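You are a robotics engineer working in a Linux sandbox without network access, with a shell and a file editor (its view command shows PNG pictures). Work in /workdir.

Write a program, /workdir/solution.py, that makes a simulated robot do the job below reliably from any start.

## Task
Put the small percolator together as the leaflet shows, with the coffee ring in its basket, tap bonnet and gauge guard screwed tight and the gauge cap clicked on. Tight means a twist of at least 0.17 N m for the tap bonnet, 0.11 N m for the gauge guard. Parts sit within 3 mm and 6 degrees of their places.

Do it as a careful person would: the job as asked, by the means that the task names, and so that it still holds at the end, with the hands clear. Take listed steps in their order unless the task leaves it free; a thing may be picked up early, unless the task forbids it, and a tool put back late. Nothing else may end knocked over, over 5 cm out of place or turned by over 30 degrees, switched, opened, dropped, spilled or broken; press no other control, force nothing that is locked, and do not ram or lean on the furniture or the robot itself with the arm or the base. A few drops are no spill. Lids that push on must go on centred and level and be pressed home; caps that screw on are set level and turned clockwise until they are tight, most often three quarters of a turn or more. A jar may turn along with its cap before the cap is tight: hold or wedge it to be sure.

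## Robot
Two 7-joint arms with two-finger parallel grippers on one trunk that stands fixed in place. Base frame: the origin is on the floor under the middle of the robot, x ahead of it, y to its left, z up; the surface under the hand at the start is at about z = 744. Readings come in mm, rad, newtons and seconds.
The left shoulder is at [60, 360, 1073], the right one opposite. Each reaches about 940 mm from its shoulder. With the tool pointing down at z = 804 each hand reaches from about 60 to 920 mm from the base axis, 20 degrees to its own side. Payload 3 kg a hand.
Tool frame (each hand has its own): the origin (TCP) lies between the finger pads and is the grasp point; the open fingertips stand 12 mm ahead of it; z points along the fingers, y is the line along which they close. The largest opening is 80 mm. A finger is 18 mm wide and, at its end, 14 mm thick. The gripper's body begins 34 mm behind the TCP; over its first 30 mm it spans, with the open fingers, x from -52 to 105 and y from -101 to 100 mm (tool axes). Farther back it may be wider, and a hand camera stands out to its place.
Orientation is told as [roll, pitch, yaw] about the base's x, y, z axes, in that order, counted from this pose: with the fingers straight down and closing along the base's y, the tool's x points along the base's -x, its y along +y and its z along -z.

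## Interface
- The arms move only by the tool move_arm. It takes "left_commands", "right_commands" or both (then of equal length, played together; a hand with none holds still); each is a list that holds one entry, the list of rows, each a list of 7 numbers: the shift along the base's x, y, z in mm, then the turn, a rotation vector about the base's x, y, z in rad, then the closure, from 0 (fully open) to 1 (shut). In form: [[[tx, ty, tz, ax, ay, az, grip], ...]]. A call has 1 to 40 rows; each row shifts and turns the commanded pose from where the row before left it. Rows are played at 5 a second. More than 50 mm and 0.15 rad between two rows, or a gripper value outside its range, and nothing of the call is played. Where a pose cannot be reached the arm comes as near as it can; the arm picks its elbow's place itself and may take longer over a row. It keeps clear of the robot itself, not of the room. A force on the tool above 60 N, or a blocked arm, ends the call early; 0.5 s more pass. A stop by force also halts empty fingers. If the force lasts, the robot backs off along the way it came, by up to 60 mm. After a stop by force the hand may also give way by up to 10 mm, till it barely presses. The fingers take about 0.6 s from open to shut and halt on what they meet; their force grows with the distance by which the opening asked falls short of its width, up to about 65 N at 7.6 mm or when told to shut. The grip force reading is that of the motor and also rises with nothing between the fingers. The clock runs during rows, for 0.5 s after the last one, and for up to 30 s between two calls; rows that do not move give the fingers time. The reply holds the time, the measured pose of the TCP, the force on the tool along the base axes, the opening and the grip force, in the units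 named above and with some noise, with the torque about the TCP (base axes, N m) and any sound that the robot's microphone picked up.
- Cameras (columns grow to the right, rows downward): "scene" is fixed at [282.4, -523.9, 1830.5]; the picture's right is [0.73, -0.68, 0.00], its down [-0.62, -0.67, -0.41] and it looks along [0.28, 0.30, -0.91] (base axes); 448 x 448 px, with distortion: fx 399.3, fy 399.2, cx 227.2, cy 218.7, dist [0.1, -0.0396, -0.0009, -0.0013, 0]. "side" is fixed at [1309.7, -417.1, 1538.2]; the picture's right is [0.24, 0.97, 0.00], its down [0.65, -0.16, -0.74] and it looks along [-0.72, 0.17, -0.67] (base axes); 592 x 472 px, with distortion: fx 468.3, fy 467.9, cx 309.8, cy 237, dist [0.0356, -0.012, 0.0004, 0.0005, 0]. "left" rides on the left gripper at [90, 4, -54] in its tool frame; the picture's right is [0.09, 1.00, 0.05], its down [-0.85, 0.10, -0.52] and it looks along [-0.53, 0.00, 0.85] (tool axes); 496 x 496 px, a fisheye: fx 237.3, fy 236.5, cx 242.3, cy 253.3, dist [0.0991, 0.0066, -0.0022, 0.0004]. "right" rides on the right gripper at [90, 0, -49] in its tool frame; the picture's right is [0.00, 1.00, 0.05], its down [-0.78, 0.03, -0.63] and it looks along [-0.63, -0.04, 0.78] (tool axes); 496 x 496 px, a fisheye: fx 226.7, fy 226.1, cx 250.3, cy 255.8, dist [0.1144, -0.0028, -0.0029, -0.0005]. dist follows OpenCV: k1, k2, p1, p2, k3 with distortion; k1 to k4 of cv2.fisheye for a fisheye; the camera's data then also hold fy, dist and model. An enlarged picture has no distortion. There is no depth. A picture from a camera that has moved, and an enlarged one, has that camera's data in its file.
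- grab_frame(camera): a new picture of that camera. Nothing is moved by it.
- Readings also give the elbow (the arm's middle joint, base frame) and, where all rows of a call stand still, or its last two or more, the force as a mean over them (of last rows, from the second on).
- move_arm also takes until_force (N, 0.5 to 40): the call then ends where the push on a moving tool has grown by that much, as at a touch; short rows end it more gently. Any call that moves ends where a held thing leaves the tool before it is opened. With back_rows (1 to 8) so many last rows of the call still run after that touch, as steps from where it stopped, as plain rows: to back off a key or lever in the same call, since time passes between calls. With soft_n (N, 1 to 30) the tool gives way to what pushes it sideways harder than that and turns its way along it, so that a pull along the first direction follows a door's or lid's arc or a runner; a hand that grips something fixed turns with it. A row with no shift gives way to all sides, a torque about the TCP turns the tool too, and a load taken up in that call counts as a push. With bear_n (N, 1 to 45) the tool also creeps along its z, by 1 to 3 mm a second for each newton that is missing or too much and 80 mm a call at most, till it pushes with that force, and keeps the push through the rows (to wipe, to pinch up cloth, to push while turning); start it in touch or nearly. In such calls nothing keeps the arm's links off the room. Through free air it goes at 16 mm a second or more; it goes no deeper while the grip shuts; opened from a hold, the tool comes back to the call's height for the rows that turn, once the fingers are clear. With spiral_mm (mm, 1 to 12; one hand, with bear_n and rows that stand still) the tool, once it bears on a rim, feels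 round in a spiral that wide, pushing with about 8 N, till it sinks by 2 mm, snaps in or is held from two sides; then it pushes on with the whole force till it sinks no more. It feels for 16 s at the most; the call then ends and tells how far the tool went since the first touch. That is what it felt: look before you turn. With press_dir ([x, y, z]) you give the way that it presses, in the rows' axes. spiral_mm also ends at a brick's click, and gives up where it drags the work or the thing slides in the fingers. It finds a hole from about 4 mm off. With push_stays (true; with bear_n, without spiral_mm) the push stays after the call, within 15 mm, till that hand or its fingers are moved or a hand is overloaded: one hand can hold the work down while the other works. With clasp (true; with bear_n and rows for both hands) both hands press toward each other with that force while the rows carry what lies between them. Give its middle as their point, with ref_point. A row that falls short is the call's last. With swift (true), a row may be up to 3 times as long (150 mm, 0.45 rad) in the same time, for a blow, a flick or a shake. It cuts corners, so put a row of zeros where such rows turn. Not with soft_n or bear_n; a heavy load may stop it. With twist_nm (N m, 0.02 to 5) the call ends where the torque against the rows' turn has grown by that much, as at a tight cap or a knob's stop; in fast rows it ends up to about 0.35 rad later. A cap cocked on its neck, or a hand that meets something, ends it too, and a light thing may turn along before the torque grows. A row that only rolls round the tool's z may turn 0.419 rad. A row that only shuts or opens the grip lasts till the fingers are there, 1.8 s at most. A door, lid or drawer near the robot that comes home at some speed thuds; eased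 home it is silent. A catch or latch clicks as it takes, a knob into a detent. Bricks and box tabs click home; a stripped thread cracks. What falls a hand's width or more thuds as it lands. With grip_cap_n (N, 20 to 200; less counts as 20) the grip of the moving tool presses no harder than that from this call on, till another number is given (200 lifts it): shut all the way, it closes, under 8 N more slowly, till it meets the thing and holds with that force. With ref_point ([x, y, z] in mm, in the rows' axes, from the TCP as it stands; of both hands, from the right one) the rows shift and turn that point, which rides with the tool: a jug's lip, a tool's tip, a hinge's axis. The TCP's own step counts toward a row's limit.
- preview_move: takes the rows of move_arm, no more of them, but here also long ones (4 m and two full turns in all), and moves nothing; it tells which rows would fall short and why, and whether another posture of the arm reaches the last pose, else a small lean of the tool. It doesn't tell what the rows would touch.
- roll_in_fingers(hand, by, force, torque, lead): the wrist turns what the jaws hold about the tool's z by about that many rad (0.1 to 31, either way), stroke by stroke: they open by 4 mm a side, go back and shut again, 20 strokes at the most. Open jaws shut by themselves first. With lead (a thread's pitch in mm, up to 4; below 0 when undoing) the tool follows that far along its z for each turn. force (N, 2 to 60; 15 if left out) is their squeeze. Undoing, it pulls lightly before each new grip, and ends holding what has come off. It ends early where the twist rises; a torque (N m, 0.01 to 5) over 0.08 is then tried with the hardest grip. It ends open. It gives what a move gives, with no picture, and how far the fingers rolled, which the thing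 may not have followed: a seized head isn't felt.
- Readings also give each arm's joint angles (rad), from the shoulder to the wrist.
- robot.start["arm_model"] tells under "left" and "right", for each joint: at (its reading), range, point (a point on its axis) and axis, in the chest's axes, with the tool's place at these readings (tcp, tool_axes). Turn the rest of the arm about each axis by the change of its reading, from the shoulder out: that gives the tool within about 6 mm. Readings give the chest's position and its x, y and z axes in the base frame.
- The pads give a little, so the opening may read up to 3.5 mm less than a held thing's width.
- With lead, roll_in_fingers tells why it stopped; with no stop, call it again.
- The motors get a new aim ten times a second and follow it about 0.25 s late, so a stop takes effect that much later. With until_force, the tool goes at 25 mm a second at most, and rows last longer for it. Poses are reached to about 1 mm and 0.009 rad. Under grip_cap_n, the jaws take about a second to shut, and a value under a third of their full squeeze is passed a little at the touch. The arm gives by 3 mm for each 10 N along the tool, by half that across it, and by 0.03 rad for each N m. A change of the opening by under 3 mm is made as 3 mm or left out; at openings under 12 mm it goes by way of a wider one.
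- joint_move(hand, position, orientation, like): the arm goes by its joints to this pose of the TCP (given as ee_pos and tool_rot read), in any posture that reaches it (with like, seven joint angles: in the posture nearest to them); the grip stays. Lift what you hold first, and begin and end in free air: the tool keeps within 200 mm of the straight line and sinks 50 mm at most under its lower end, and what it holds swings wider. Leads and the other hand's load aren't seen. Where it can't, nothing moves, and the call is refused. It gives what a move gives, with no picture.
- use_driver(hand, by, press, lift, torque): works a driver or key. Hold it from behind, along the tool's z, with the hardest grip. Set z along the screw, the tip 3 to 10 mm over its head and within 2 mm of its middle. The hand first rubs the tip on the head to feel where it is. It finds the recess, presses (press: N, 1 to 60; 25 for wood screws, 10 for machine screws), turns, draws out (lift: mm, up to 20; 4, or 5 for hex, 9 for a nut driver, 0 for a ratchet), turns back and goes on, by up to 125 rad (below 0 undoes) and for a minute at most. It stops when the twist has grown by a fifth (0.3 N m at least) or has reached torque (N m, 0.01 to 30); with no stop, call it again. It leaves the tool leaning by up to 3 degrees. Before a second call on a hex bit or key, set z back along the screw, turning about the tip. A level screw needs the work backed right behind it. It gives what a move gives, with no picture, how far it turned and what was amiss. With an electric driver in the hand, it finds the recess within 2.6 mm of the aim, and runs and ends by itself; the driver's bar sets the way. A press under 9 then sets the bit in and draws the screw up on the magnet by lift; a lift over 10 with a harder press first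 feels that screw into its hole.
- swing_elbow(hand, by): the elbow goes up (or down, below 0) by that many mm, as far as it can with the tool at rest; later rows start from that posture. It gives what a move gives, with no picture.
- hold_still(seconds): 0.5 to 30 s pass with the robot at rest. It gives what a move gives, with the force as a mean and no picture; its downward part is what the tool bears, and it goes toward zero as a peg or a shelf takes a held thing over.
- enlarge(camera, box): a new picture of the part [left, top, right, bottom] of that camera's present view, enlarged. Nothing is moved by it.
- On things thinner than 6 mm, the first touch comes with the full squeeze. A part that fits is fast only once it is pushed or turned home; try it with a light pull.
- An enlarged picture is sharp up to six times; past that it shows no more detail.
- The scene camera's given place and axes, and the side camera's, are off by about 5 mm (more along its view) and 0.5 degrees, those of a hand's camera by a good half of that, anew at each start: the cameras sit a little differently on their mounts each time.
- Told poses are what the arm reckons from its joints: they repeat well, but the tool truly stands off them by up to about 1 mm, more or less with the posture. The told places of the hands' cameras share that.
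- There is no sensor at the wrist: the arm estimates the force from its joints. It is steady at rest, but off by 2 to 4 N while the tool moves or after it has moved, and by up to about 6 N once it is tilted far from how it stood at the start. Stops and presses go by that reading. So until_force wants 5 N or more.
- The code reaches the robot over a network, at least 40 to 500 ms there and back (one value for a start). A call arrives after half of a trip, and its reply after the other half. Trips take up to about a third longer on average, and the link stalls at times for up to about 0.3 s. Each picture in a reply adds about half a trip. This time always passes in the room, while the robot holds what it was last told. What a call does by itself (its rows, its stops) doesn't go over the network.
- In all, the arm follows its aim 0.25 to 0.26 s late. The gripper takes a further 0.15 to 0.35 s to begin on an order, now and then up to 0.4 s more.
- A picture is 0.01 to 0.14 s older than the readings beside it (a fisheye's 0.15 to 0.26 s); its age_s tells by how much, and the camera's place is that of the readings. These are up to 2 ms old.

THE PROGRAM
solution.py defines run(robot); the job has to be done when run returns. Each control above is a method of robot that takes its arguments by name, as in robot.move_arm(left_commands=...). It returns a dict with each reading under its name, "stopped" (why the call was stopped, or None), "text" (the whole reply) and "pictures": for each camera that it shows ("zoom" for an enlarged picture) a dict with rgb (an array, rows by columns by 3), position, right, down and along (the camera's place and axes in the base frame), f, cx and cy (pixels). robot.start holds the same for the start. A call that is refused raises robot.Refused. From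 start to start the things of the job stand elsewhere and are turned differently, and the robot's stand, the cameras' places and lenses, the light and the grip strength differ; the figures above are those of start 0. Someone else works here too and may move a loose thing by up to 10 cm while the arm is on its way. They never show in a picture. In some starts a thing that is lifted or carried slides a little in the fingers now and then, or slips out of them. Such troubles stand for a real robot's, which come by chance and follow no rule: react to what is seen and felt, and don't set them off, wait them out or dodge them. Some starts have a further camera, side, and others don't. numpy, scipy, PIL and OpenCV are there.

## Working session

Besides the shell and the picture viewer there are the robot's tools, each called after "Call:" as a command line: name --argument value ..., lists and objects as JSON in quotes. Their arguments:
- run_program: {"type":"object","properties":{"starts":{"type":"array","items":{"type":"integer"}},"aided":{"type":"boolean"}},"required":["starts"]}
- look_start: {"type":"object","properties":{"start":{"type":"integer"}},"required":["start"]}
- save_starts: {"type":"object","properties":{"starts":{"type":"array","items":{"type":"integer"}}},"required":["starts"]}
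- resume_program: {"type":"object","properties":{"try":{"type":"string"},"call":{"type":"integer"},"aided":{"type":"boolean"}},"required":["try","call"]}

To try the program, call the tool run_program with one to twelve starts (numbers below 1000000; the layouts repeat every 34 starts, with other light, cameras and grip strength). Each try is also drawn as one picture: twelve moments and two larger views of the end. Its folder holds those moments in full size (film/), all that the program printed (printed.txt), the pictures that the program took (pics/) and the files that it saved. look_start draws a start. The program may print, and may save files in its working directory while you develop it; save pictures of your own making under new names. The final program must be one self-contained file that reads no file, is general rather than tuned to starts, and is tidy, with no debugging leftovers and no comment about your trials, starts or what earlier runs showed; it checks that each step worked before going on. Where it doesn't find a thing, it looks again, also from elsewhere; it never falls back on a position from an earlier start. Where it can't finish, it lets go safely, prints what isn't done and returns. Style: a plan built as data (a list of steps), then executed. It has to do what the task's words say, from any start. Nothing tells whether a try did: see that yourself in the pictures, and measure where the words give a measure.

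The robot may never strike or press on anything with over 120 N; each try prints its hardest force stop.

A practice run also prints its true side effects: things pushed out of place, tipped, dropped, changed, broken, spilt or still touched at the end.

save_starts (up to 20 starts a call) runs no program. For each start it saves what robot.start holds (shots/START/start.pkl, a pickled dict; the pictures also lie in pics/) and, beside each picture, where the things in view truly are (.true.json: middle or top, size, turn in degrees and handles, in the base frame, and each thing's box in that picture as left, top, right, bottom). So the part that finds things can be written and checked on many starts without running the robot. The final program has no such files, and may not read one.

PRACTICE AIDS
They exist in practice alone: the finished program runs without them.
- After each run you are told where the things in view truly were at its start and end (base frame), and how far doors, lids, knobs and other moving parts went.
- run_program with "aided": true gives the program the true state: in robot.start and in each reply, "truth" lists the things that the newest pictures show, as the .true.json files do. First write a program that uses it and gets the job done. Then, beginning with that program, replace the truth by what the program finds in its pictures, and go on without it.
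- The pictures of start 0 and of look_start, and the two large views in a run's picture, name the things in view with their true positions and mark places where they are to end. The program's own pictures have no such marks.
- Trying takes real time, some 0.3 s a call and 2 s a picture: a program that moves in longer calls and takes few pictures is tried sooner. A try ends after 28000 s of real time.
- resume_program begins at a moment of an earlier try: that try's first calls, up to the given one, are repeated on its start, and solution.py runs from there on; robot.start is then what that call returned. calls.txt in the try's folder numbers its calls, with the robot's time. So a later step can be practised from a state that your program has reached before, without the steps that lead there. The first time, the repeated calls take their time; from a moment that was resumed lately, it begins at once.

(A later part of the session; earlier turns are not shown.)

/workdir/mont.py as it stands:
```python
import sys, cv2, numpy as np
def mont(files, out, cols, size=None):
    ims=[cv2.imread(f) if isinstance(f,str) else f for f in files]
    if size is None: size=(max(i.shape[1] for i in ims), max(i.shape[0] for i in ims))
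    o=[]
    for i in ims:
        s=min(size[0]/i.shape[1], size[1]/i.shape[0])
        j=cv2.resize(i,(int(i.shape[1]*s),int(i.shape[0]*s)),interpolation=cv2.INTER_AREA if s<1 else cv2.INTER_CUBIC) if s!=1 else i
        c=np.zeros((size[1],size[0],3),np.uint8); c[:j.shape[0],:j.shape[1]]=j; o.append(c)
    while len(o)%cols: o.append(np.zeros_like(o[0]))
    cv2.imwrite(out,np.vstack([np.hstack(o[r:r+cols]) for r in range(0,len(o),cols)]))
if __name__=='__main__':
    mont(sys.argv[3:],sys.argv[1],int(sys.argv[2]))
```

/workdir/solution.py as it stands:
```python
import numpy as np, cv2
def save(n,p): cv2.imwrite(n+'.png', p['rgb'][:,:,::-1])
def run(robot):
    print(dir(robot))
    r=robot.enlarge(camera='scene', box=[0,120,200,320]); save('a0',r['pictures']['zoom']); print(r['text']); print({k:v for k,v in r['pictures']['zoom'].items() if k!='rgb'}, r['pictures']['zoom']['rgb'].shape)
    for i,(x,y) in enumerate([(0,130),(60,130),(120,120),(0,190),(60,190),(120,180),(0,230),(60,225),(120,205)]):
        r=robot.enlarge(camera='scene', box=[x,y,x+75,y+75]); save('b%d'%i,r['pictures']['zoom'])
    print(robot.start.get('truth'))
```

Call:
run_program --starts '[1]' --aided true

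```text
start 1: the program ran to its end; ended at 6 s after 10 calls; force stops 0; side effects: none; picture: runs/003_start1/film.png
truly, at the start (base frame, mm): pump stem middle [741.0, 71.0, 814.0], turned -160.0 degrees; stem spring middle [679.0, 72.0, 747.0], turned -55.0 degrees; coffee basket middle [755.0, 207.0, 763.0], turned -119.0 degrees; coffee filter ring middle [512.0, -327.0, 748.0], turned -25.0 degrees; spreader plate middle [606.0, 147.0, 747.0], turned 80.0 degrees; percolator lid middle [574.0, -486.0, 762.0], turned -84.0 degrees; tap seat cup middle [642.0, 242.0, 758.0], turned -108.0 degrees; tap spring middle [669.0, 344.0, 742.0], turned 4.0 degrees; sight tube middle [606.0, -336.0, 802.0], turned -15.0 degrees; tap bonnet middle [604.0, 253.0, 767.0], turned 100.0 degrees; gauge guard middle [673.0, -358.0, 801.0], turned 170.0 degrees; gauge cap middle [438.0, -393.0, 751.0], turned 28.0 degrees; small percolator middle [675.0, -131.0, 847.0], turned -54.0 degrees; lid tray middle [547.0, -421.0, 747.0], turned -108.0 degrees; basket tray middle [676.0, 177.0, 741.0], turned -105.0 degrees
truly, at the end (base frame, mm): pump stem middle [741.0, 71.0, 814.0], turned -160.0 degrees; stem spring middle [679.0, 72.0, 747.0], turned -55.0 degrees; coffee basket middle [755.0, 207.0, 763.0], turned -119.0 degrees; coffee filter ring middle [512.0, -327.0, 748.0], turned -25.0 degrees; spreader plate middle [606.0, 147.0, 747.0], turned 80.0 degrees; percolator lid middle [574.0, -486.0, 762.0], turned -84.0 degrees; tap seat cup middle [642.0, 242.0, 758.0], turned -108.0 degrees; tap spring middle [669.0, 344.0, 742.0], turned 4.0 degrees; sight tube middle [606.0, -336.0, 802.0], turned -15.0 degrees; tap bonnet middle [604.0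, 253.0, 767.0], turned 100.0 degrees; gauge guard middle [673.0, -358.0, 801.0], turned 170.0 degrees; gauge cap middle [438.0, -393.0, 751.0], turned 28.0 degrees; small percolator middle [675.0, -131.0, 847.0], turned -54.0 degrees; lid tray middle [547.0, -421.0, 747.0], turned -108.0 degrees; basket tray middle [676.0, 177.0, 741.0], turned -105.0 degrees
classhook__', '__weakref__', '_answer', '_n', 'start']
2.26 times; it has an f, cx and cy of its own
{'position': array([ -11.3,  567.3, 1238.1]), 'right': array([-0.6408, -0.7677,  0.    ]), 'down': array([-0.282 ,  0.2354, -0.9301]), 'along': array([ 0.714 , -0.596 , -0.3673]), 'f': 1122.5, 'cx': 518.6, 'cy': 256.1, 'age_s': 0.03} (448, 448, 3)
[{'name': 'pump stem', 'centre': [741.0, 71.0, 814.0], 'size': [38.0, 38.0, 150.0], 'yaw': -160.0, 'tilt': 0, 'foot_top_z': [739.0, 889.0]}, {'name': 'stem spring', 'centre': [679.0, 72.0, 747.0], 'size': [19.0, 19.0, 16.0], 'yaw': -55.0, 'tilt': 0, 'foot_top_z': [739.0, 755.0]}, {'name': 'coffee basket', 'centre': [755.0, 207.0, 763.0], 'size': [132.0, 132.0, 49.0], 'yaw': -119.0, 'tilt': 0, 'foot_top_z': [739.0, 788.0]}, {'name': 'coffee filter ring', 'centre': [512.0, -327.0, 748.0], 'size': [100.0, 100.0, 18.0], 'yaw': -25.0, 'tilt': 0, 'foot_top_z': [739.0, 757.0]}, {'name': 'spreader plate', 'centre': [606.0, 147.0, 747.0], 'size': [136.0, 136.0, 16.0], 'yaw': 80.0, 'tilt': 0, 'foot_top_z': [739.0, 755.0]}, {'name': 'percolator lid', 'centre': [574.0, -486.0, 762.0], 'size': [176.0, 176.0, 47.0], 'yaw': -84.0, 'tilt': 0, 'foot_top_z': [739.0, 786.0]}, {'name': 'tap seat cup', 'centre': [642.0, 242.0, 758.0], 'size': [18.0, 18.0, 38.0], 'yaw': -108.0, 'tilt': 0, 'foot_top_z': [739.0, 777.0]}, {'name': 'tap spring', 'centre': [669.0, 344.0, 742.0], 'size': [16.0, 16.0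, 14.0], 'yaw': 4.0, 'tilt': 0, 'foot_top_z': [735.0, 749.0]}, {'name': 'sight tube', 'centre': [606.0, -336.0, 802.0], 'size': [13.0, 13.0, 127.0], 'yaw': -15.0, 'tilt': 0, 'foot_top_z': [739.0, 866.0]}, {'name': 'tap bonnet', 'centre': [604.0, 253.0, 767.0], 'size': [36.0, 36.0, 56.0], 'yaw': 100.0, 'tilt': 0, 'foot_top_z': [739.0, 795.0]}, {'name': 'gauge guard', 'centre': [673.0, -358.0, 801.0], 'size': [22.0, 22.0, 125.0], 'yaw': 170.0, 'tilt': 0, 'foot_top_z': [739.0, 864.0]}, {'name': 'gauge cap', 'centre': [438.0, -393.0, 751.0], 'size': [30.0, 30.0, 24.0], 'yaw': 28.0, 'tilt': 0, 'foot_top_z': [739.0, 763.0]}, {'name': 'small percolator', 'centre': [675.0, -131.0, 847.0], 'size': [224.0, 231.0, 225.0], 'yaw': -54.0, 'tilt': 0, 'foot_top_z': [735.0, 960.0]}, {'name': 'lid tray', 'centre': [547.0, -421.0, 747.0], 'size': [280.0, 280.0, 24.0], 'yaw': -108.0, 'tilt': 0, 'foot_top_z': [735.0, 759.0]}, {'name': 'basket tray', 'centre': [676.0, 177.0, 741.0], 'size': [280.0, 280.0, 12.0], 'yaw': -105.0, 'tilt': 0, 'foot_top_z': [735.0, 747.0]}]
```

```bash
cd /workdir; ls -R runs | head -60; cat runs/003_start1/calls.txt; python3 mont.py v/m.png 3 runs/003_start1/b?.png
```

```text
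runs:
003_start1

runs/003_start1:
a0.png
b0.png
b1.png
b2.png
b3.png
b4.png
b5.png
b6.png
b7.png
b8.png
calls.txt
film
film.png
pics
printed.txt
solution.py

runs/003_start1/film:
00_0s.png
01_0s.png
02_0s.png
03_5s.png
04_5s.png
05_5s.png
06_5s.png
07_5s.png
08_5s.png
09_6s.png
10_6s.png
11_6s.png

runs/003_start1/pics:
000_left.json
000_left.png
000_right.json
000_right.png
000_scene.json
000_scene.png
000_side.json
000_side.png
001_zoom.json
001_zoom.png
002_zoom.json
002_zoom.png
003_zoom.json
003_zoom.png
004_zoom.json
004_zoom.png
005_zoom.json
005_zoom.png
006_zoom.json
006_zoom.png
007_zoom.json
007_zoom.png
008_zoom.json
008_zoom.png
1 0.2 s enlarge
2 0.8 s enlarge
3 1.3 s enlarge
4 1.8 s enlarge
5 2.5 s enlarge
6 3.0 s enlarge
7 3.6 s enlarge
8 4.1 s enlarge
9 4.7 s enlarge
10 5.3 s enlarge
```

View /workdir/v/m.png

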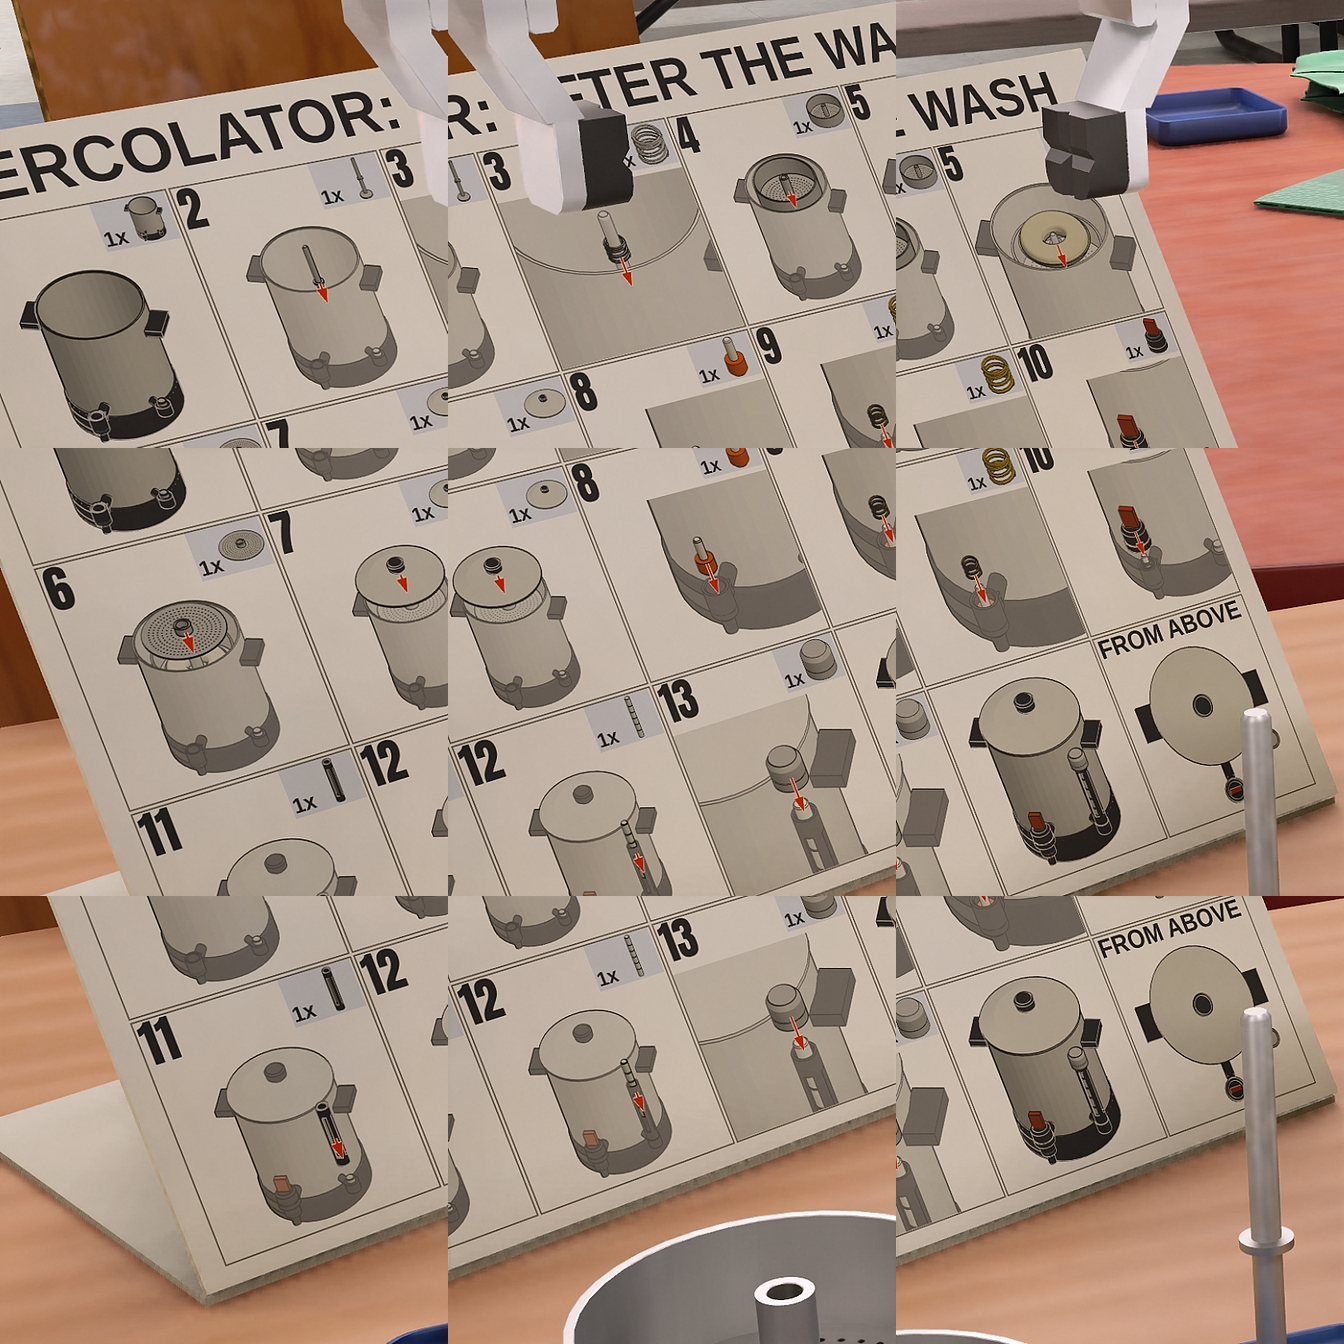

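```bash
cd /workdir; cat > tr.py <<'E'
import pickle, json, glob, numpy as np
def truth(i):
    T={}
    for f in glob.glob(f'shots/{i}/pics/*.true.json'):
        for t in json.load(open(f))['things']: T[t['name']]=t
    return T
E
cat > t1.py <<'E'
from tr import *
names=['small percolator','pump stem','stem spring','coffee basket','coffee filter ring','spreader plate','percolator lid','tap seat cup','tap spring','tap bonnet','gauge guard','sight tube','gauge cap']
for i in range(34):
    s=pickle.load(open(f'shots/{i}/start.pkl','rb'))
    T=truth(i)
    p=T['small percolator']; z=p['foot_top_z'][0]
    o=f"{i:2d} {len(s['pictures'])} z{z:.0f} P{p['centre'][0]:.0f},{p['centre'][1]:.0f},y{p['yaw']:.0f} "
    for n in names[1:]:
        if n not in T: o+=f"| {n} ?? "; continue
        t=T[n]; o+=f"|{t['centre'][0]:.0f},{t['centre'][1]:.0f}"+('' if abs(t['foot_top_z'][0]-z-4)<1.1 else f"({t['foot_top_z'][0]-z:.0f})")+(f" T{t['tilt']}" if t['tilt'] else '')
    print(o, [ (n,T[n]['centre'],T[n]['yaw']) for n in T if n not in names and 'tray' not in n])
print(names[1:])
import collections
S=collections.defaultdict(set)
for i in range(34):
    for n,t in truth(i).items(): S[n].add(tuple(t['size']))
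print(S)
E
python3 t1.py
```

```text
 0 4 z744 P674,-275,y-126 |707,-54|697,-12|740,83|478,-462|569,26|576,-596|655,106|787,-108(0)|608,154|634,-493|574,-481|445,-557 []
 1 4 z735 P675,-131,y-54 |741,71|679,72|755,207|512,-327|606,147|574,-486|642,242|669,344(0)|604,253|673,-358|606,-336|438,-393 []
 2 4 z735 P736,107,y-81 |726,351|667,313|634,459|657,-127|577,293|779,-212|484,444|657,360|478,372|830,-77|761,-104|622,-253 []
 3 4 z746 P652,-276,y-140 |757,-78|772,166(0)|764,81|470,-515|629,-21|593,-635|721,-2|684,-94|644,105(-3) T93|635,-499|570,-493|436,-620 []
 4 4 z749 P731,-143,y-32 |672,83|641,52|676,194|588,-414|558,83|739,-463|640,304(0)|776,118(0)|563,199(-4) T103|753,-326|697,-326|622,-518 []
 5 4 z730 P597,-101,y-135 |678,51|503,267|689,202|495,-335|576,109|550,-474|576,319(1)|751,127|529,240|677,-369|614,-358|415,-443 []
 6 4 z748 P536,-104,y-115 |507,113|589,99(0)|489,268|344,-341|368,185|472,-430|607,232(0)|544,345(0)|371,324(2) T93|547,-291|445,-294|302,-492 [('percolator leaflet', [792.0, 211.0, 881.0], -95.0)]
 7 4 z744 P720,-358,y-61 |748,-145|840,-60(0)|764,-1|591,-499|615,-89|611,-676|804,108(0)|557,80(0)|666,31(-4) T103|744,-579|671,-530|478,-603 []
 8 4 z741 P606,-97,y-46 |657,132|605,123|595,250|537,-385|494,130|679,-453|473,273|469,237|416,258|705,-307|638,-337|527,-523 [('percolator leaflet', [884.0, 142.0, 874.0], -98.0)]
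 9 4 z734 P692,-357,y-73 |731,-142|673,-162|698,-6|507,-521|590,-106|563,-682|714,-93|745,-106|568,66(-4) T103|657,-565|605,-552|410,-647 []
10 4 z748 P703,-178,y-99 |744,17|584,214|768,152|571,-365|613,82|623,-530|493,192(0)|696,40|662,182(-4) T103|736,-409|651,-366|502,-475 []
11 4 z742 P647,-251,y-124 |785,-86|732,-104|759,70|544,-497|634,-24|636,-641|728,-21|662,82|608,77|715,-498|641,-518|507,-620 []
12 4 z733 P704,-125,y-45 |686,118|634,125|648,242|561,-398|527,159|714,-453|465,319|497,318|501,260(-4) T103|706,-320|663,-346|563,-557 []
13 4 z736 P638,-110,y-113 |641,106|600,66|563,219|610,-348|500,81|734,-436|675,243(1)|466,311(0)|372,218 T90|763,-293|734,-298|610,-474 [('percolator leaflet', [837.0, 241.0, 869.0], -65.0)]
14 4 z742 P616,3,y-36 |570,200|603,199|507,321|488,-237|424,182|630,-339|519,202|393,84(0)|393,296(-4) T103|636,-195|602,-214|459,-315 [('percolator leaflet', [845.0, 307.0, 875.0], -76.0)]
15 4 z738 P760,22,y-76 |752,236|683,225|732,366|663,-206|600,267|768,-322|634,409|604,395|549,403 T90|829,-159|759,-166|622,-292 []
16 4 z743 P581,-81,y-96 |549,118|382,234|483,268|440,-320|400,136|585,-396|391,288|341,243|344,281(-3) T103|625,-270|535,-271|420,-484 [('percolator leaflet', [793.0, 253.0, 876.0], -93.0)]
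17 4 z741 P713,-179,y-95 |738,148|667,106|661,231|632,-411|559,126|764,-483|551,302|519,310|553,231(-4) T103|793,-332|717,-376|598,-530 []
18 4 z747 P621,-86,y-143 |757,156|607,302|709,289|516,-355|604,180|645,-439|693,169|492,239(0)|542,348 T90|687,-295|601,-295|479,-473 []
19 4 z733 P678,-182,y-111 |794,68|738,-5|714,171|606,-471|626,31|745,-563|831,208(0)|603,160|552,179|778,-407|679,-417|602,-615 []
20 4 z739 P656,-179,y-141 |767,5|704,0|742,160|590,-448|612,49|676,-587|597,241(0)|522,-59(0)|555,154|768,-448|693,-453|520,-542 []
21 4 z732 P666,-118,y-129 |854,22|823,128|888,190|461,-232|720,147|495,-403|791,386(0)|692,299(0)|739,306|617,-323|553,-262|363,-314 []
22 4 z742 P788,-128,y-107 |781,60|805,129|741,214|598,-367|633,105|717,-459|589,268|716,308(0)|579,224|770,-328|686,-344|573,-504 []
23 4 z746 P643,-303,y-103 |740,-135|587,108|733,-1|494,-482|607,-81|594,-607|621,19|741,122(0)|579,43(-3) T103|679,-490|610,-474|432,-584 []
24 4 z749 P722,57,y-103 |693,259|629,221|621,376|615,-205|540,238|745,-280|426,441(0)|636,266|471,337(-4) T103|776,-129|710,-152|610,-304 []
25 4 z734 P753,-291,y-37 |796,-68|869,-115(0)|792,82|614,-483|659,12|715,-626|706,146|680,164|651,116|779,-487|700,-501|545,-611 []
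26 4 z742 P667,-240,y-131 |812,-19|736,-49|769,106|508,-477|658,-1|652,-586|661,157|611,224(0)|632,117|680,-442|633,-441|483,-624 []
27 4 z737 P749,-297,y-147 |791,-124|734,-123|783,23|586,-509|664,-62|651,-654|628,105|692,22|651,71|763,-558|677,-540|506,-581 []
28 4 z735 P631,-81,y-127 |619,128|574,154|572,271|565,-329|462,164|681,-459|448,286|572,370(0)|405,268|737,-323|681,-301|512,-448 [('percolator leaflet', [852.0, 200.0, 868.0], -82.0)]
29 4 z744 P637,-356,y-111 |800,-126|715,-186|785,-4|473,-596|633,-85|599,-680|671,48|602,0|628,59(-4) T103|670,-553|560,-561|420,-764 []
30 4 z737 P710,-280,y-99 |790,-76|732,-79|749,72|547,-441|639,-76|622,-587|726,225(0)|746,-48|582,38|734,-474|667,-453|472,-575 []
31 4 z741 P637,-310,y-110 |785,-127|630,112|789,7|506,-553|643,-67|612,-670|862,-108(1)|735,-71|621,63|688,-531|593,-526|488,-687 []
32 4 z749 P535,-71,y-85 |584,100|607,163|592,272|436,-298|472,188|539,-420|560,162|447,368|456,322|601,-288|528,-303|377,-488 []
33 4 z732 P701,-141,y-87 |727,65|674,90|710,207|640,-357|574,108|766,-466|539,267|794,185(0)|606,223(-3) T103|809,-321|725,-343|600,-504 []
['pump stem', 'stem spring', 'coffee basket', 'coffee filter ring', 'spreader plate', 'percolator lid', 'tap seat cup', 'tap spring', 'tap bonnet', 'gauge guard', 'sight tube', 'gauge cap']
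defaultdict(<class 'set'>, {'pump stem': {(38.0, 38.0, 150.0)}, 'stem spring': {(19.0, 19.0, 16.0)}, 'coffee basket': {(132.0, 132.0, 49.0)}, 'coffee filter ring': {(100.0, 100.0, 18.0)}, 'spreader plate': {(136.0, 136.0, 16.0)}, 'percolator lid': {(176.0, 176.0, 47.0)}, 'tap seat cup': {(18.0, 18.0, 38.0)}, 'tap spring': {(16.0, 16.0, 14.0)}, 'sight tube': {(13.0, 13.0, 127.0)}, 'tap bonnet': {(36.0, 36.0, 56.0)}, 'gauge guard': {(22.0, 22.0, 125.0)}, 'gauge cap': {(30.0, 30.0, 24.0)}, 'small percolator': {(224.0, 231.0, 225.0)}, 'basket tray': {(280.0, 280.0, 12.0)}, 'lid tray': {(280.0, 280.0, 24.0)}, 'percolator leaflet': {(420.0, 193.0, 265.0)}})
```

Call:
look_start --start 4

```text
time: 0.0
left_ee_pos: [537.0, 247.4, 1086.8]
left_tool_rot: [0.0, 0.0, 0.0]
left_ft_force: [0.0, 0.0, 0.0]
left_ft_torque: [0.0, 0.0, 0.0]
left_finger_gap: 80.0
left_grasp_force: 0.1
left_joint angles: [0.124, -0.185, 0.103, 2.236, 0.021, 1.089, 0.216]
left_elbow: [82.0, 349.0, 1399.0]
right_ee_pos: [599.2, -225.0, 1044.9]
right_tool_rot: [-0.004, 0.002, 0.0]
right_ft_force: [0.0, 0.0, 0.0]
right_ft_torque: [0.0, 0.0, 0.0]
right_finger_gap: 80.0
right_grasp_force: 0.1
right_joint angles: [0.161, 0.051, 0.086, 2.075, -0.009, 1.018, 0.253]
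right_elbow: [156.2, -337.2, 1384.1]
chest position: [0.1, 0.1, 1073.1]
chest axes: [[1.0, -0.0001, 0.0], [0.0001, 1.0, 0.0], [0.0, 0.0, 1.0]]
pictures: runs/004_start4/pics/000_scene.png, runs/004_start4/pics/000_right.png, runs/004_start4/pics/000_left.png, runs/004_start4/pics/000_side.png
```

View /workdir/runs/004_start4/pics/000_scene.png

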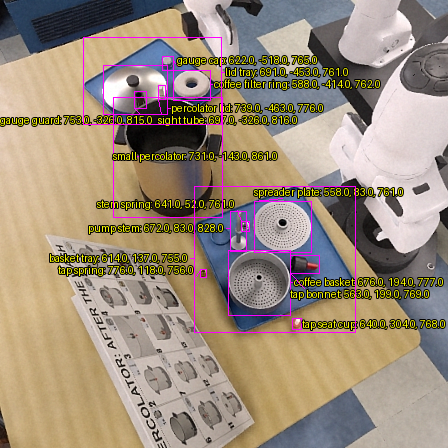

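```bash
cd /workdir; python3 mont.py v/m.png 4 shots/{12,13,14,15,16,17}/pics/000_{left,right}.png;  python3 mont.py v/m2.png 4 shots/{1,2,3,4,5,6,7,8,9,10,11,12}/pics/000_side.png
```

```text
(no output)
```

View /workdir/v/m.png

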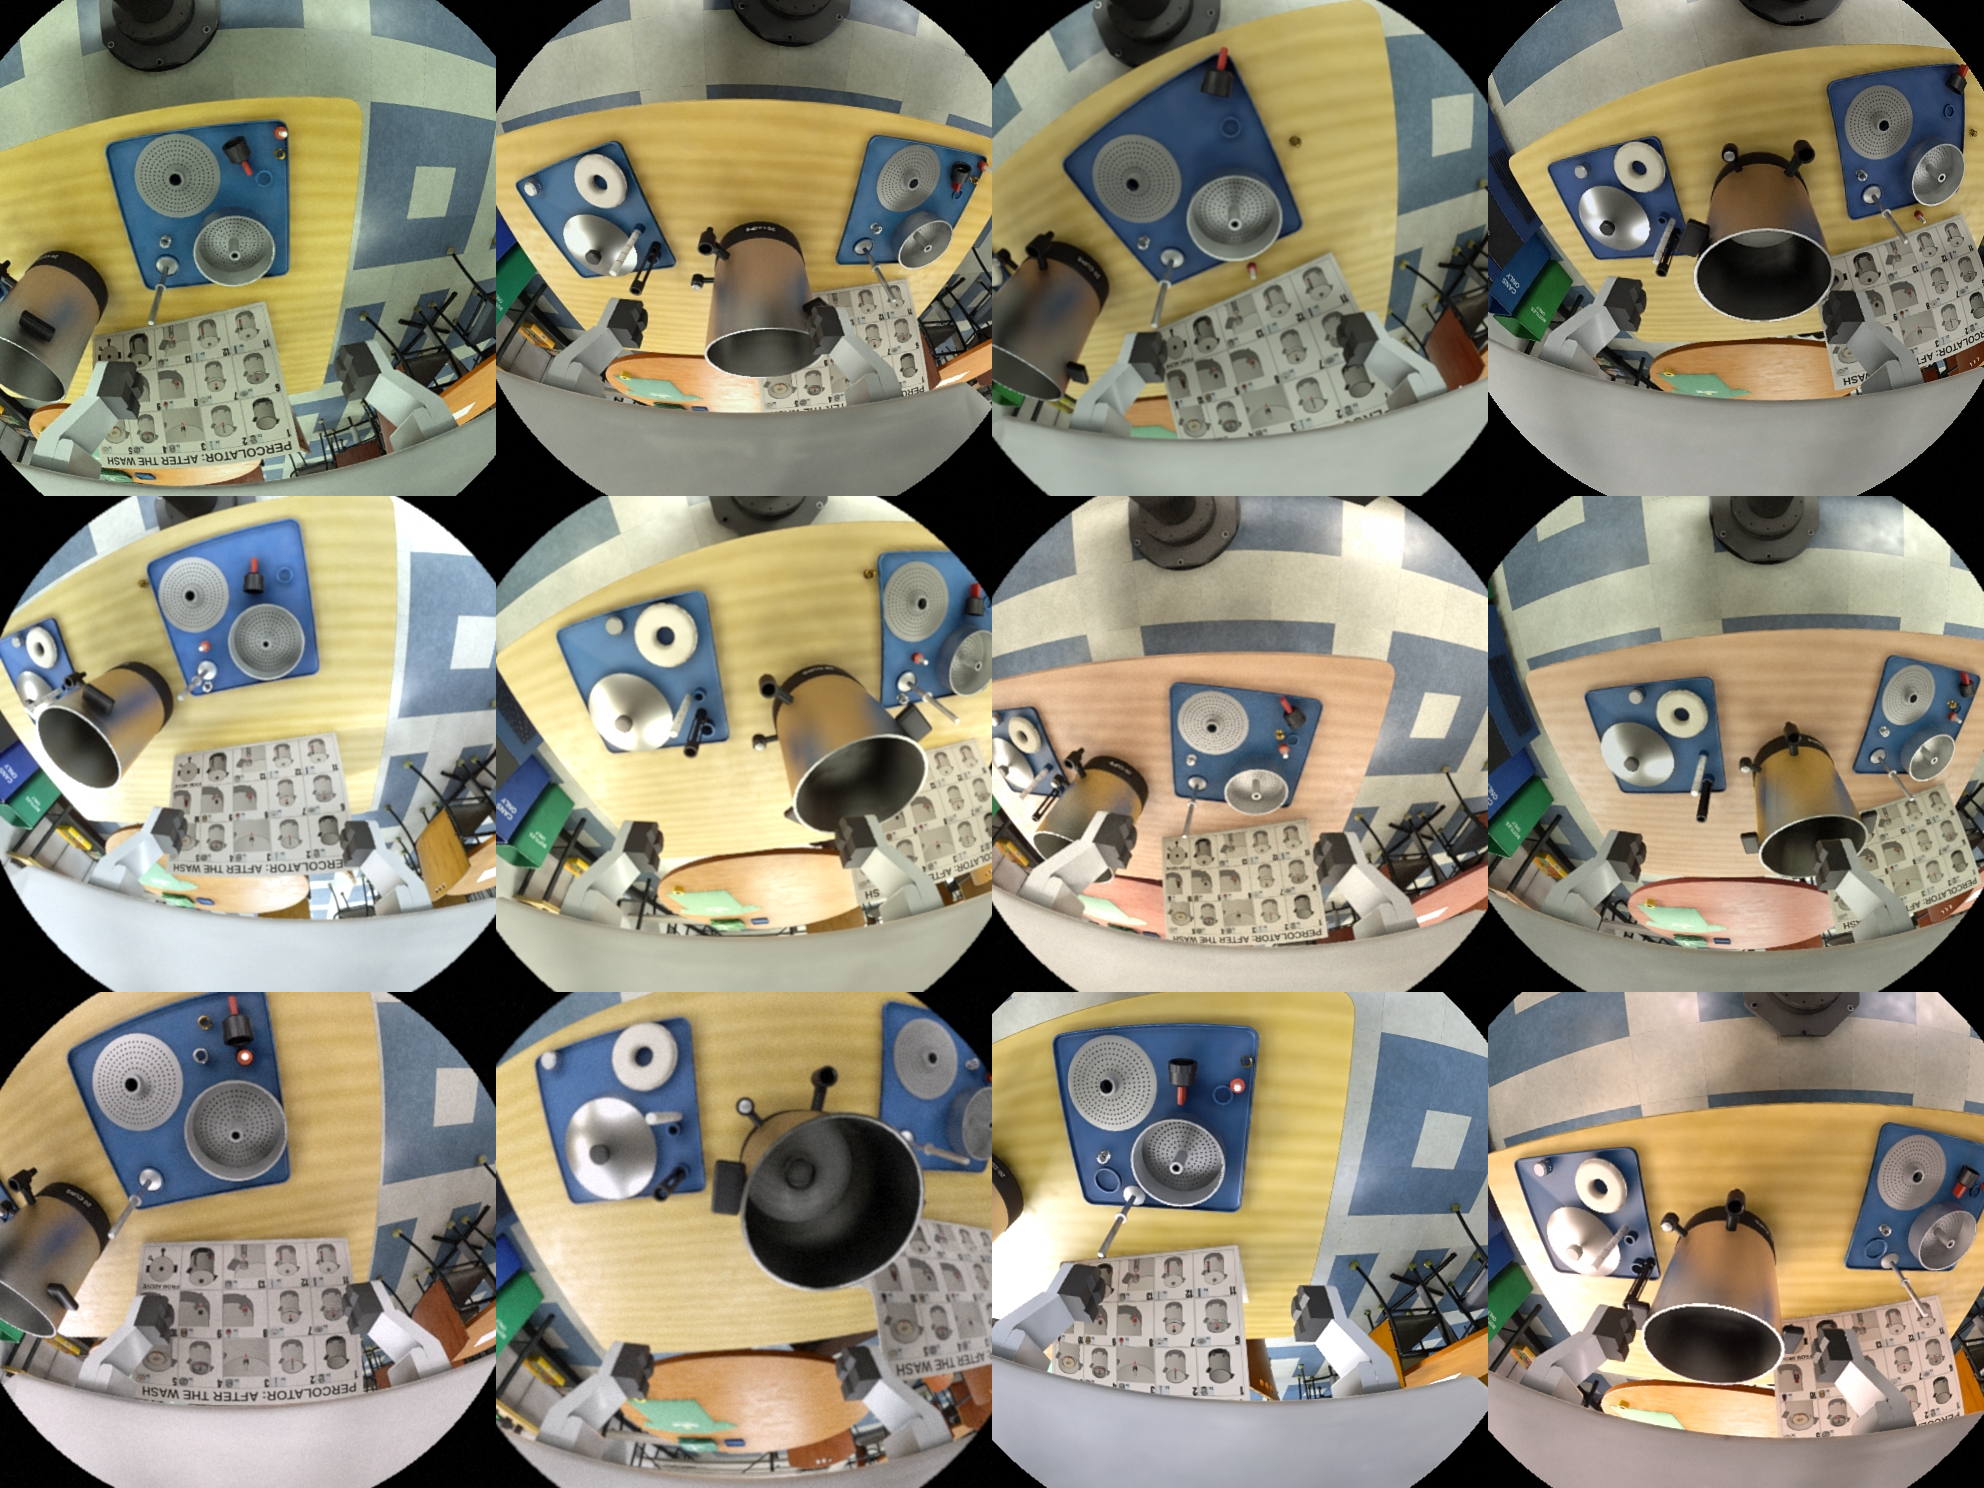

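```bash
cd /workdir; mkdir -p dev; cat > dev/base0.py <<'E'
import numpy as np, cv2, pickle
from scipy.spatial.transform import Rotation as Rot
R0=np.diag([-1.,1,-1])
def rot_of(rpy): return Rot.from_euler('xyz',rpy).as_matrix()@R0
def Rz(a): return Rot.from_rotvec([0,0,a]).as_matrix()
def ori(yaw,tilt=0):
    return Rz(np.radians(yaw))@Rot.from_rotvec([0,-np.radians(tilt),0]).as_matrix()@R0
def project(c,P):
    d=np.atleast_2d(P)-c['position']
    x,y,z=d@c['right'],d@c['down'],d@c['along']
    m=c.get('model')
    if m=='fisheye':
        r=np.hypot(x,y)+1e-9; t=np.arctan2(r,z); k=c['dist']
        s=t*(1+k[0]*t**2+k[1]*t**4+k[2]*t**6+k[3]*t**8)/r; a,b=x*s,y*s
    else:
        a,b=x/z,y/z
        if m=='radial':
            k1,k2,p1,p2,k3=c['dist']; r2=a*a+b*b; g=1+k1*r2+k2*r2**2+k3*r2**3
            a,b=a*g+2*p1*a*b+p2*(r2+2*a*a), b*g+p1*(r2+2*b*b)+2*p2*a*b
    return np.c_[c['f']*a+c['cx'], c.get('fy',c['f'])*b+c['cy']]
class D:
    def __init__(s,robot):
        s.r=robot; s.st=robot.start; s.g={'left':0.,'right':0.}; s.n=0; s.pics=dict(robot.start['pictures'])
    def pose(s,h): return np.array(s.st[h+'_ee_pos']), rot_of(s.st[h+'_tool_rot'])
    def upd(s,r):
        s.st={**s.st,**r}; s.pics.update(r.get('pictures') or {}); return r
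    def go(s,h,p,R=None,g=None,step=30,**kw):
        p0,Ra=s.pose(h); R=Ra if R is None else R
        if g is not None: s.g[h]=g
        w=Rot.from_matrix(R@Ra.T).as_rotvec(); d=np.array(p)-p0
        n=int(max(1,np.ceil(np.linalg.norm(d)/step),np.ceil(np.linalg.norm(w)/.14)))
        r=s.upd(s.r.move_arm(**{h+'_commands':[[[*map(float,d/n),*map(float,w/n),s.g[h]]]*n]},**kw))
        q,Rb=s.pose(h)
        print('go',h,np.round(p,1),'err',np.round(q-p,1),np.round(Rot.from_matrix(Rb@R.T).as_rotvec(),3),r['stopped'],r[h+'_ft_force'],r[h+'_joint angles'],list(r.get('pictures') or {}))
        return r
    def zoom(s,cam,P,size,name=None,fresh=False):
        if fresh: s.upd(s.r.grab_frame(camera=cam))
        c=s.pics[cam]; u=project(c,P)[0]; h=size/2/np.linalg.norm(np.array(P)-c['position'])*c['f']
        H,W=c['rgb'].shape[:2]
        box=[int(max(0,u[0]-h)),int(max(0,u[1]-h)),int(min(W,u[0]+h)),int(min(H,u[1]+h))]
        try: r=s.r.enlarge(camera=cam,box=box)
        except s.r.Refused as e: print('refused',name,box,e); return
        z=r['pictures']['zoom']; s.n+=1; name=name or 'z%02d'%s.n
        cv2.imwrite(name+'.png',z['rgb'][:,:,::-1]); pickle.dump((z,{k:v for k,v in s.st.items() if k!='pictures'}),open(name+'.pkl','wb'))
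        print(name,box,r['text'][-200:])
        return z
E
cat > dev/e1.py <<'E'
def run(robot):
    d=D(robot); T={t['name']:t for t in robot.start['truth']}
    for n,sz in [('pump stem',170),('stem spring',40),('coffee basket',160),('spreader plate',160),('tap bonnet',80),('tap spring',40),('coffee filter ring',120),('percolator lid',200),('gauge guard',150),('small percolator',300)]:
        d.zoom('scene',T[n]['centre'],sz,'s_'+n.replace(' ','_'))
    r=d.go('right',[500,-297,1109]); print(r['text'])
    r=d.go('right',[500,-297,1109]); print(r['text'])
    r=d.upd(robot.move_arm(right_commands=[[[0,0,0,0,0,0,0]]])); print(r['text'])
    r=robot.grab_frame(camera='right'); print(r['text'], list(r))
    p,R=d.pose('right')
    d.zoom('right',p+R@[0,40,0],60,'f_a',True)
    d.zoom('right',p+R@[0,-40,0],60,'f_b')
    d.zoom('side',p+[0,0,70],300,'f_c',True)
    d.go('right',p,ori(90)); d.zoom('side',p+[0,0,70],300,'f_d',True); d.zoom('side',p,120,'f_e')
    print(robot.preview_move(right_commands=[[[300,0,0,0,0,0,0],[300,0,0,0,0,0,0]]]))
    print(robot.hold_still(seconds=0.5))
    d.go('right',p,ori(0),g=1); d.zoom('right',p,60,'f_f',True)
E
cat dev/base0.py dev/e1.py > solution.py
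```

```text
(no output)
```

Call:
run_program --starts '[1]' --aided true

```text
start 1: the program ran to its end; ended at 24 s after 28 calls; force stops 0; side effects: none; picture: runs/005_start1/film.png
truly, at the start (base frame, mm): pump stem middle [741.0, 71.0, 814.0], turned -160.0 degrees; stem spring middle [679.0, 72.0, 747.0], turned -55.0 degrees; coffee basket middle [755.0, 207.0, 763.0], turned -119.0 degrees; coffee filter ring middle [512.0, -327.0, 748.0], turned -25.0 degrees; spreader plate middle [606.0, 147.0, 747.0], turned 80.0 degrees; percolator lid middle [574.0, -486.0, 762.0], turned -84.0 degrees; tap seat cup middle [642.0, 242.0, 758.0], turned -108.0 degrees; tap spring middle [669.0, 344.0, 742.0], turned 4.0 degrees; sight tube middle [606.0, -336.0, 802.0], turned -15.0 degrees; tap bonnet middle [604.0, 253.0, 767.0], turned 100.0 degrees; gauge guard middle [673.0, -358.0, 801.0], turned 170.0 degrees; gauge cap middle [438.0, -393.0, 751.0], turned 28.0 degrees; small percolator middle [675.0, -131.0, 847.0], turned -54.0 degrees; lid tray middle [547.0, -421.0, 747.0], turned -108.0 degrees; basket tray middle [676.0, 177.0, 741.0], turned -105.0 degrees
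truly, at the end (base frame, mm): pump stem middle [741.0, 71.0, 814.0], turned -160.0 degrees; stem spring middle [679.0, 72.0, 747.0], turned -55.0 degrees; coffee basket middle [755.0, 207.0, 763.0], turned -119.0 degrees; coffee filter ring middle [512.0, -327.0, 748.0], turned -25.0 degrees; spreader plate middle [606.0, 147.0, 747.0], turned 80.0 degrees; percolator lid middle [574.0, -486.0, 762.0], turned -84.0 degrees; tap seat cup middle [642.0, 242.0, 758.0], turned -108.0 degrees; tap spring middle [669.0, 344.0, 742.0], turned 4.0 degrees; sight tube middle [606.0, -336.0, 802.0], turned -15.0 degrees; tap bonnet middle [604.0, 253.0, 767.0], turned 100.0 degrees; gauge guard middle [673.0, -358.0, 801.0], turned 170.0 degrees; gauge cap middle [438.0, -393.0, 751.0], turned 28.0 degrees; lid tray middle [547.0, -421.0, 747.0], turned -108.0 degrees; basket tray middle [676.0, 177.0, 741.0], turned -105.0 degrees; small percolator middle [675.0, -131.0, 847.0], turned -54.0 degrees
 1398.1], 'chest position': [-0.2, -0.0, 1073.0], 'chest axes': [[1.0, 0.0, 0.0], [0.0, 1.0, 0.0], [0.0, 0.0, 1.0]], 'truth': [{'name': 'pump stem', 'centre': [741.0, 71.0, 814.0], 'size': [38.0, 38.0, 150.0], 'yaw': -160.0, 'tilt': 0, 'foot_top_z': [739.0, 889.0]}, {'name': 'stem spring', 'centre': [679.0, 72.0, 747.0], 'size': [19.0, 19.0, 16.0], 'yaw': -55.0, 'tilt': 0, 'foot_top_z': [739.0, 755.0]}, {'name': 'coffee basket', 'centre': [755.0, 207.0, 763.0], 'size': [132.0, 132.0, 49.0], 'yaw': -119.0, 'tilt': 0, 'foot_top_z': [739.0, 788.0]}, {'name': 'coffee filter ring', 'centre': [512.0, -327.0, 748.0], 'size': [100.0, 100.0, 18.0], 'yaw': -25.0, 'tilt': 0, 'foot_top_z': [739.0, 757.0]}, {'name': 'spreader plate', 'centre': [606.0, 147.0, 747.0], 'size': [136.0, 136.0, 16.0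], 'yaw': 80.0, 'tilt': 0, 'foot_top_z': [739.0, 755.0]}, {'name': 'percolator lid', 'centre': [574.0, -486.0, 762.0], 'size': [176.0, 176.0, 47.0], 'yaw': -84.0, 'tilt': 0, 'foot_top_z': [739.0, 786.0]}, {'name': 'tap seat cup', 'centre': [642.0, 242.0, 758.0], 'size': [18.0, 18.0, 38.0], 'yaw': -108.0, 'tilt': 0, 'foot_top_z': [739.0, 777.0]}, {'name': 'tap spring', 'centre': [669.0, 344.0, 742.0], 'size': [16.0, 16.0, 14.0], 'yaw': 4.0, 'tilt': 0, 'foot_top_z': [735.0, 749.0]}, {'name': 'sight tube', 'centre': [606.0, -336.0, 802.0], 'size': [13.0, 13.0, 127.0], 'yaw': -15.0, 'tilt': 0, 'foot_top_z': [739.0, 866.0]}, {'name': 'tap bonnet', 'centre': [604.0, 253.0, 767.0], 'size': [36.0, 36.0, 56.0], 'yaw': 100.0, 'tilt': 0, 'foot_top_z': [739.0, 795.0]}, {'name': 'gauge guard', 'centre': [673.0, -358.0, 801.0], 'size': [22.0, 22.0, 125.0], 'yaw': 170.0, 'tilt': 0, 'foot_top_z': [739.0, 864.0]}, {'name': 'gauge cap', 'centre': [438.0, -393.0, 751.0], 'size': [30.0, 30.0, 24.0], 'yaw': 28.0, 'tilt': 0, 'foot_top_z': [739.0, 763.0]}, {'name': 'lid tray', 'centre': [547.0, -421.0, 747.0], 'size': [280.0, 280.0, 24.0], 'yaw': -108.0, 'tilt': 0, 'foot_top_z': [735.0, 759.0]}, {'name': 'basket tray', 'centre': [676.0, 177.0, 741.0], 'size': [280.0, 280.0, 12.0], 'yaw': -105.0, 'tilt': 0, 'foot_top_z': [735.0, 747.0]}, {'name': 'small percolator', 'centre': [675.0, -131.0, 847.0], 'size': [224.0, 231.0, 225.0], 'yaw': -54.0, 'tilt': 0, 'foot_top_z': [735.0, 960.0]}], 'pictures': {}}
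go right [ 499.9 -297.3 1109.5] err [0.5 0.1 0. ] [0. 0. 0.] None [1.6, 0.7, 0.7] [0.086, -0.34, 0.051, 2.332, 0.019, 1.148, 0.126] []
f_f [188, 290, 321, 423] 3.01 times; it has an f, cx and cy of its own
```

```bash
cd /workdir; R=$(ls -d runs/* | tail -1); cat $R/printed.txt | cut -c1-900; python3 mont.py v/m.png 4 $R/s_*.png $R/f_*.png
```

```text
s_pump_stem [139, 225, 224, 310] 5.29 times; it has an f, cx and cy of its own
s_stem_spring [190, 299, 211, 319] 15.51 times; it has an f, cx and cy of its own
s_coffee_basket [77, 269, 159, 351] 5.50 times; it has an f, cx and cy of its own
s_spreader_plate [146, 295, 235, 384] 5.06 times; it has an f, cx and cy of its own
s_tap_bonnet [113, 330, 160, 378] 9.46 times; it has an f, cx and cy of its own
s_tap_spring [54, 360, 77, 383] 15.51 times; it has an f, cx and cy of its own
s_coffee_filter_ring [369, 253, 421, 305] 8.70 times; it has an f, cx and cy of its own
s_percolator_lid [373, 208, 448, 285] 5.87 times; it has an f, cx and cy of its own
s_gauge_guard [315, 202, 376, 263] 7.37 times; it has an f, cx and cy of its own
s_small_percolator [207, 166, 349, 308] 3.17 times; it has an f, cx and cy of its own
go right [ 500 -297 1109] err [-0.4 -0.2 -0.9] [ 0.    -0.002  0.   ] None [-0.2, -0.6, -0.5] [0.091, -0.344, 0.047, 2.339, 0.017, 1.143, 0.127] []
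time: 7.2
left_ee_pos: [535.1, 288.4, 1098.8]
left_tool_rot: [0.0, 0.002, 0.001]
left_ft_force: [-0.3, -0.2, 0.0]
left_ft_torque: [0.11, 0.07, -0.05]
left_finger_gap: 80.0
left_grasp_force: 0.1
left_joint angles: [0.061, -0.222, 0.084, 2.244, 0.021, 1.121, 0.136]
left_elbow: [70.0, 353.0, 1399.1]
right_ee_pos: [499.6, -297.2, 1108.1]
right_tool_rot: [0.0, -0.002, 0.0]
right_ft_force: [-0.2, -0.6, -0.5]
right_ft_torque: [0.26, -0.02, -0.03]
right_finger_gap: 80.0
right_grasp_force: 0.0
right_joint angles: [0.091, -0.344, 0.047, 2.339, 0.017, 1.143, 0.127]
right_elbow: [30.9, -358.9, 1397.9]
right joints allow a turn about the tool's z of: [2.094, -4.538]
chest position: [0.0, -0.0, 1073.0]
chest axes: [[1.0, 0.0, -0.0002], [0.0, 1.0, 0.0], [0.0002, 0.0, 1.0]]
go right [ 500 -297 1109] err [ 0.  -0.3  0.5] [0.    0.002 0.   ] None [1.4, 0.6, -1.4] [0.091, -0.34, 0.045, 2.334, 0.017, 1.15, 0.126] []
time: 8.3
left_ee_pos: [534.9, 288.4, 1098.9]
left_tool_rot: [0.0, 0.0, 0.001]
left_ft_force: [-0.7, -0.1, 0.2]
left_ft_torque: [0.12, 0.06, -0.04]
left_finger_gap: 80.0
left_grasp_force: 0.0
left_joint angles: [0.061, -0.223, 0.084, 2.244, 0.019, 1.121, 0.136]
left_elbow: [70.0, 353.0, 1399.1]
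right_ee_pos: [500.0, -297.3, 1109.5]
right_tool_rot: [0.0, 0.0, 0.0]
right_ft_force: [1.4, 0.6, -1.4]
right_ft_torque: [0.09, 0.14, -0.05]
right_finger_gap: 80.0
right_grasp_force: 0.1
right_joint angles: [0.091, -0.34, 0.045, 2.334, 0.017, 1.15, 0.126]
right_elbow: [31.8, -358.9, 1398.1]
right joints allow a turn about the tool's z of: [2.094, -4.538]
chest position: [-0.2, -0.0, 1073.0]
chest axes: [[1.0, 0.0, 0.0], [0.0, 1.0, 0.0], [0.0, 0.0, 1.0]]
time: 9.4
left_ee_pos: [534.9, 288.4, 1098.9]
left_tool_rot: [0.0, 0.0, 0.001]
left_ft_force: [-0.6, -0.1, 0.3]
left_mean force: [-0.61, -0.07, 0.25]
left_ft_torque: [0.12, 0.07, -0.04]
left_finger_gap: 80.0
left_grasp_force: 0.0
left_joint angles: [0.061, -0.223, 0.084, 2.244, 0.019, 1.121, 0.136]
left_elbow: [70.0, 353.0, 1399.1]
right_ee_pos: [499.9, -297.3, 1109.5]
right_tool_rot: [0.0, 0.0, 0.0]
right_ft_force: [1.1, 0.7, -1.5]
right_mean force: [1.19, 0.78, -1.34]
right_ft_torque: [0.08, 0.11, -0.04]
right_finger_gap: 80.0
right_grasp_force: 0.1
right_joint angles: [0.091, -0.34, 0.045, 2.334, 0.017, 1.15, 0.127]
right_elbow: [31.8, -358.9, 1398.1]
right joints allow a turn about the tool's z of: [2.094, -4.538]
chest position: [-0.2, -0.0, 1073.0]
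chest axes: [[1.0, 0.0, 0.0], [0.0, 1.0, 0.0], [0.0, 0.0, 1.0]]
taken ['stopped', 'text', 'taken', 'truth', 'pictures']
f_a [284, 301, 408, 425] 2.78 times; it has an f, cx and cy of its own
f_b [105, 284, 227, 406] 3.01 times; it has an f, cx and cy of its own
f_c [197, 0, 330, 106] 4.47 times; it has an f, cx and cy of its own
go right [ 499.9 -297.3 1109.5] err [0.5 0.4 0. ] [-0.002 -0.     0.   ] None [-0.1, 0.1, -0.6] [0.304, -0.342, -0.147, 2.33, -0.056, 1.152, -1.384] []
f_d [197, 0, 330, 106] 4.47 times; it has an f, cx and cy of its own
f_e [240, 44, 291, 94] 9.67 times; it has an f, cx and cy of its own
{'stopped': None, 'text': 'right hand would fall short: row 2 (row 2: the arm is stretched; short by 278.0 mm and 0.0 rad; no clear posture reaches the last pose from here)', 'right hand would fall short': 'row 2 (row 2: the arm is stretched; short by 278.0 mm and 0.0 rad; no clear posture reaches the last pose from here)', 'truth': [{'name': 'pump stem', 'centre': [741.0, 71.0, 814.0], 'size': [38.0, 38.0, 150.0], 'yaw': -160.0, 'tilt': 0, 'foot_top_z': [739.0, 889.0]}, {'name': 'stem spring', 'centre': [679.0, 72.0, 747.0], 'size': [19.0, 19.0, 16.0], 'yaw': -55.0, 'tilt': 0, 'foot_top_z': [739.0, 755.0]}, {'name': 'coffee basket', 'centre': [755.0, 207.0, 763.0], 'size': [132.0, 132.0, 49.0], 'yaw': -119.0, 'tilt': 0, 'foot_top_z': [739.0, 788.0]}, {'name': 'coffee filter ring', 'centre': [512.0, -327.0, 748.0], 'size': [100.0, 100.0, 18.0], 'yaw': -25.0, 'tilt': 0, 'foot_top_z': [739
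{'stopped': None, 'text': 'time: 19.7\nleft_ee_pos: [534.9, 288.4, 1098.9]\nleft_tool_rot: [0.0, 0.0, 0.001]\nleft_ft_force: [-0.7, -0.1, 0.3]\nleft_mean force: [-0.63, -0.14, 0.31]\nleft_ft_torque: [0.11, 0.08, -0.03]\nleft_finger_gap: 80.0\nleft_grasp_force: 0.0\nleft_joint angles: [0.061, -0.223, 0.084, 2.244, 0.019, 1.121, 0.136]\nleft_elbow: [70.0, 353.0, 1399.1]\nright_ee_pos: [500.3, -296.9, 1109.5]\nright_tool_rot: [0.0, 0.002, 1.573]\nright_ft_force: [0.9, 0.0, -0.4]\nright_mean force: [1.02, -0.03, -0.57]\nright_ft_torque: [0.15, 0.17, 0.07]\nright_finger_gap: 80.0\nright_grasp_force: 0.0\nright_joint angles: [0.304, -0.342, -0.147, 2.33, -0.056, 1.152, -1.384]\nright_elbow: [36.1, -380.1, 1398.1]\nchest position: [-0.2, -0.0, 1073.0]\nchest axes: [[1.0, 0.0, 0.0], [0.0, 1.0, 0.0], [0.0, 0.0, 1.0]]', 'time': 19.7, 'left_ee_pos': [534.9, 288.4, 1098.9], 'left_tool_rot': [0.0, 0.
go right [ 499.9 -297.3 1109.5] err [0.5 0.1 0. ] [0. 0. 0.] None [1.6, 0.7, 0.7] [0.086, -0.34, 0.051, 2.332, 0.019, 1.148, 0.126] []
f_f [188, 290, 321, 423] 3.01 times; it has an f, cx and cy of its own
```

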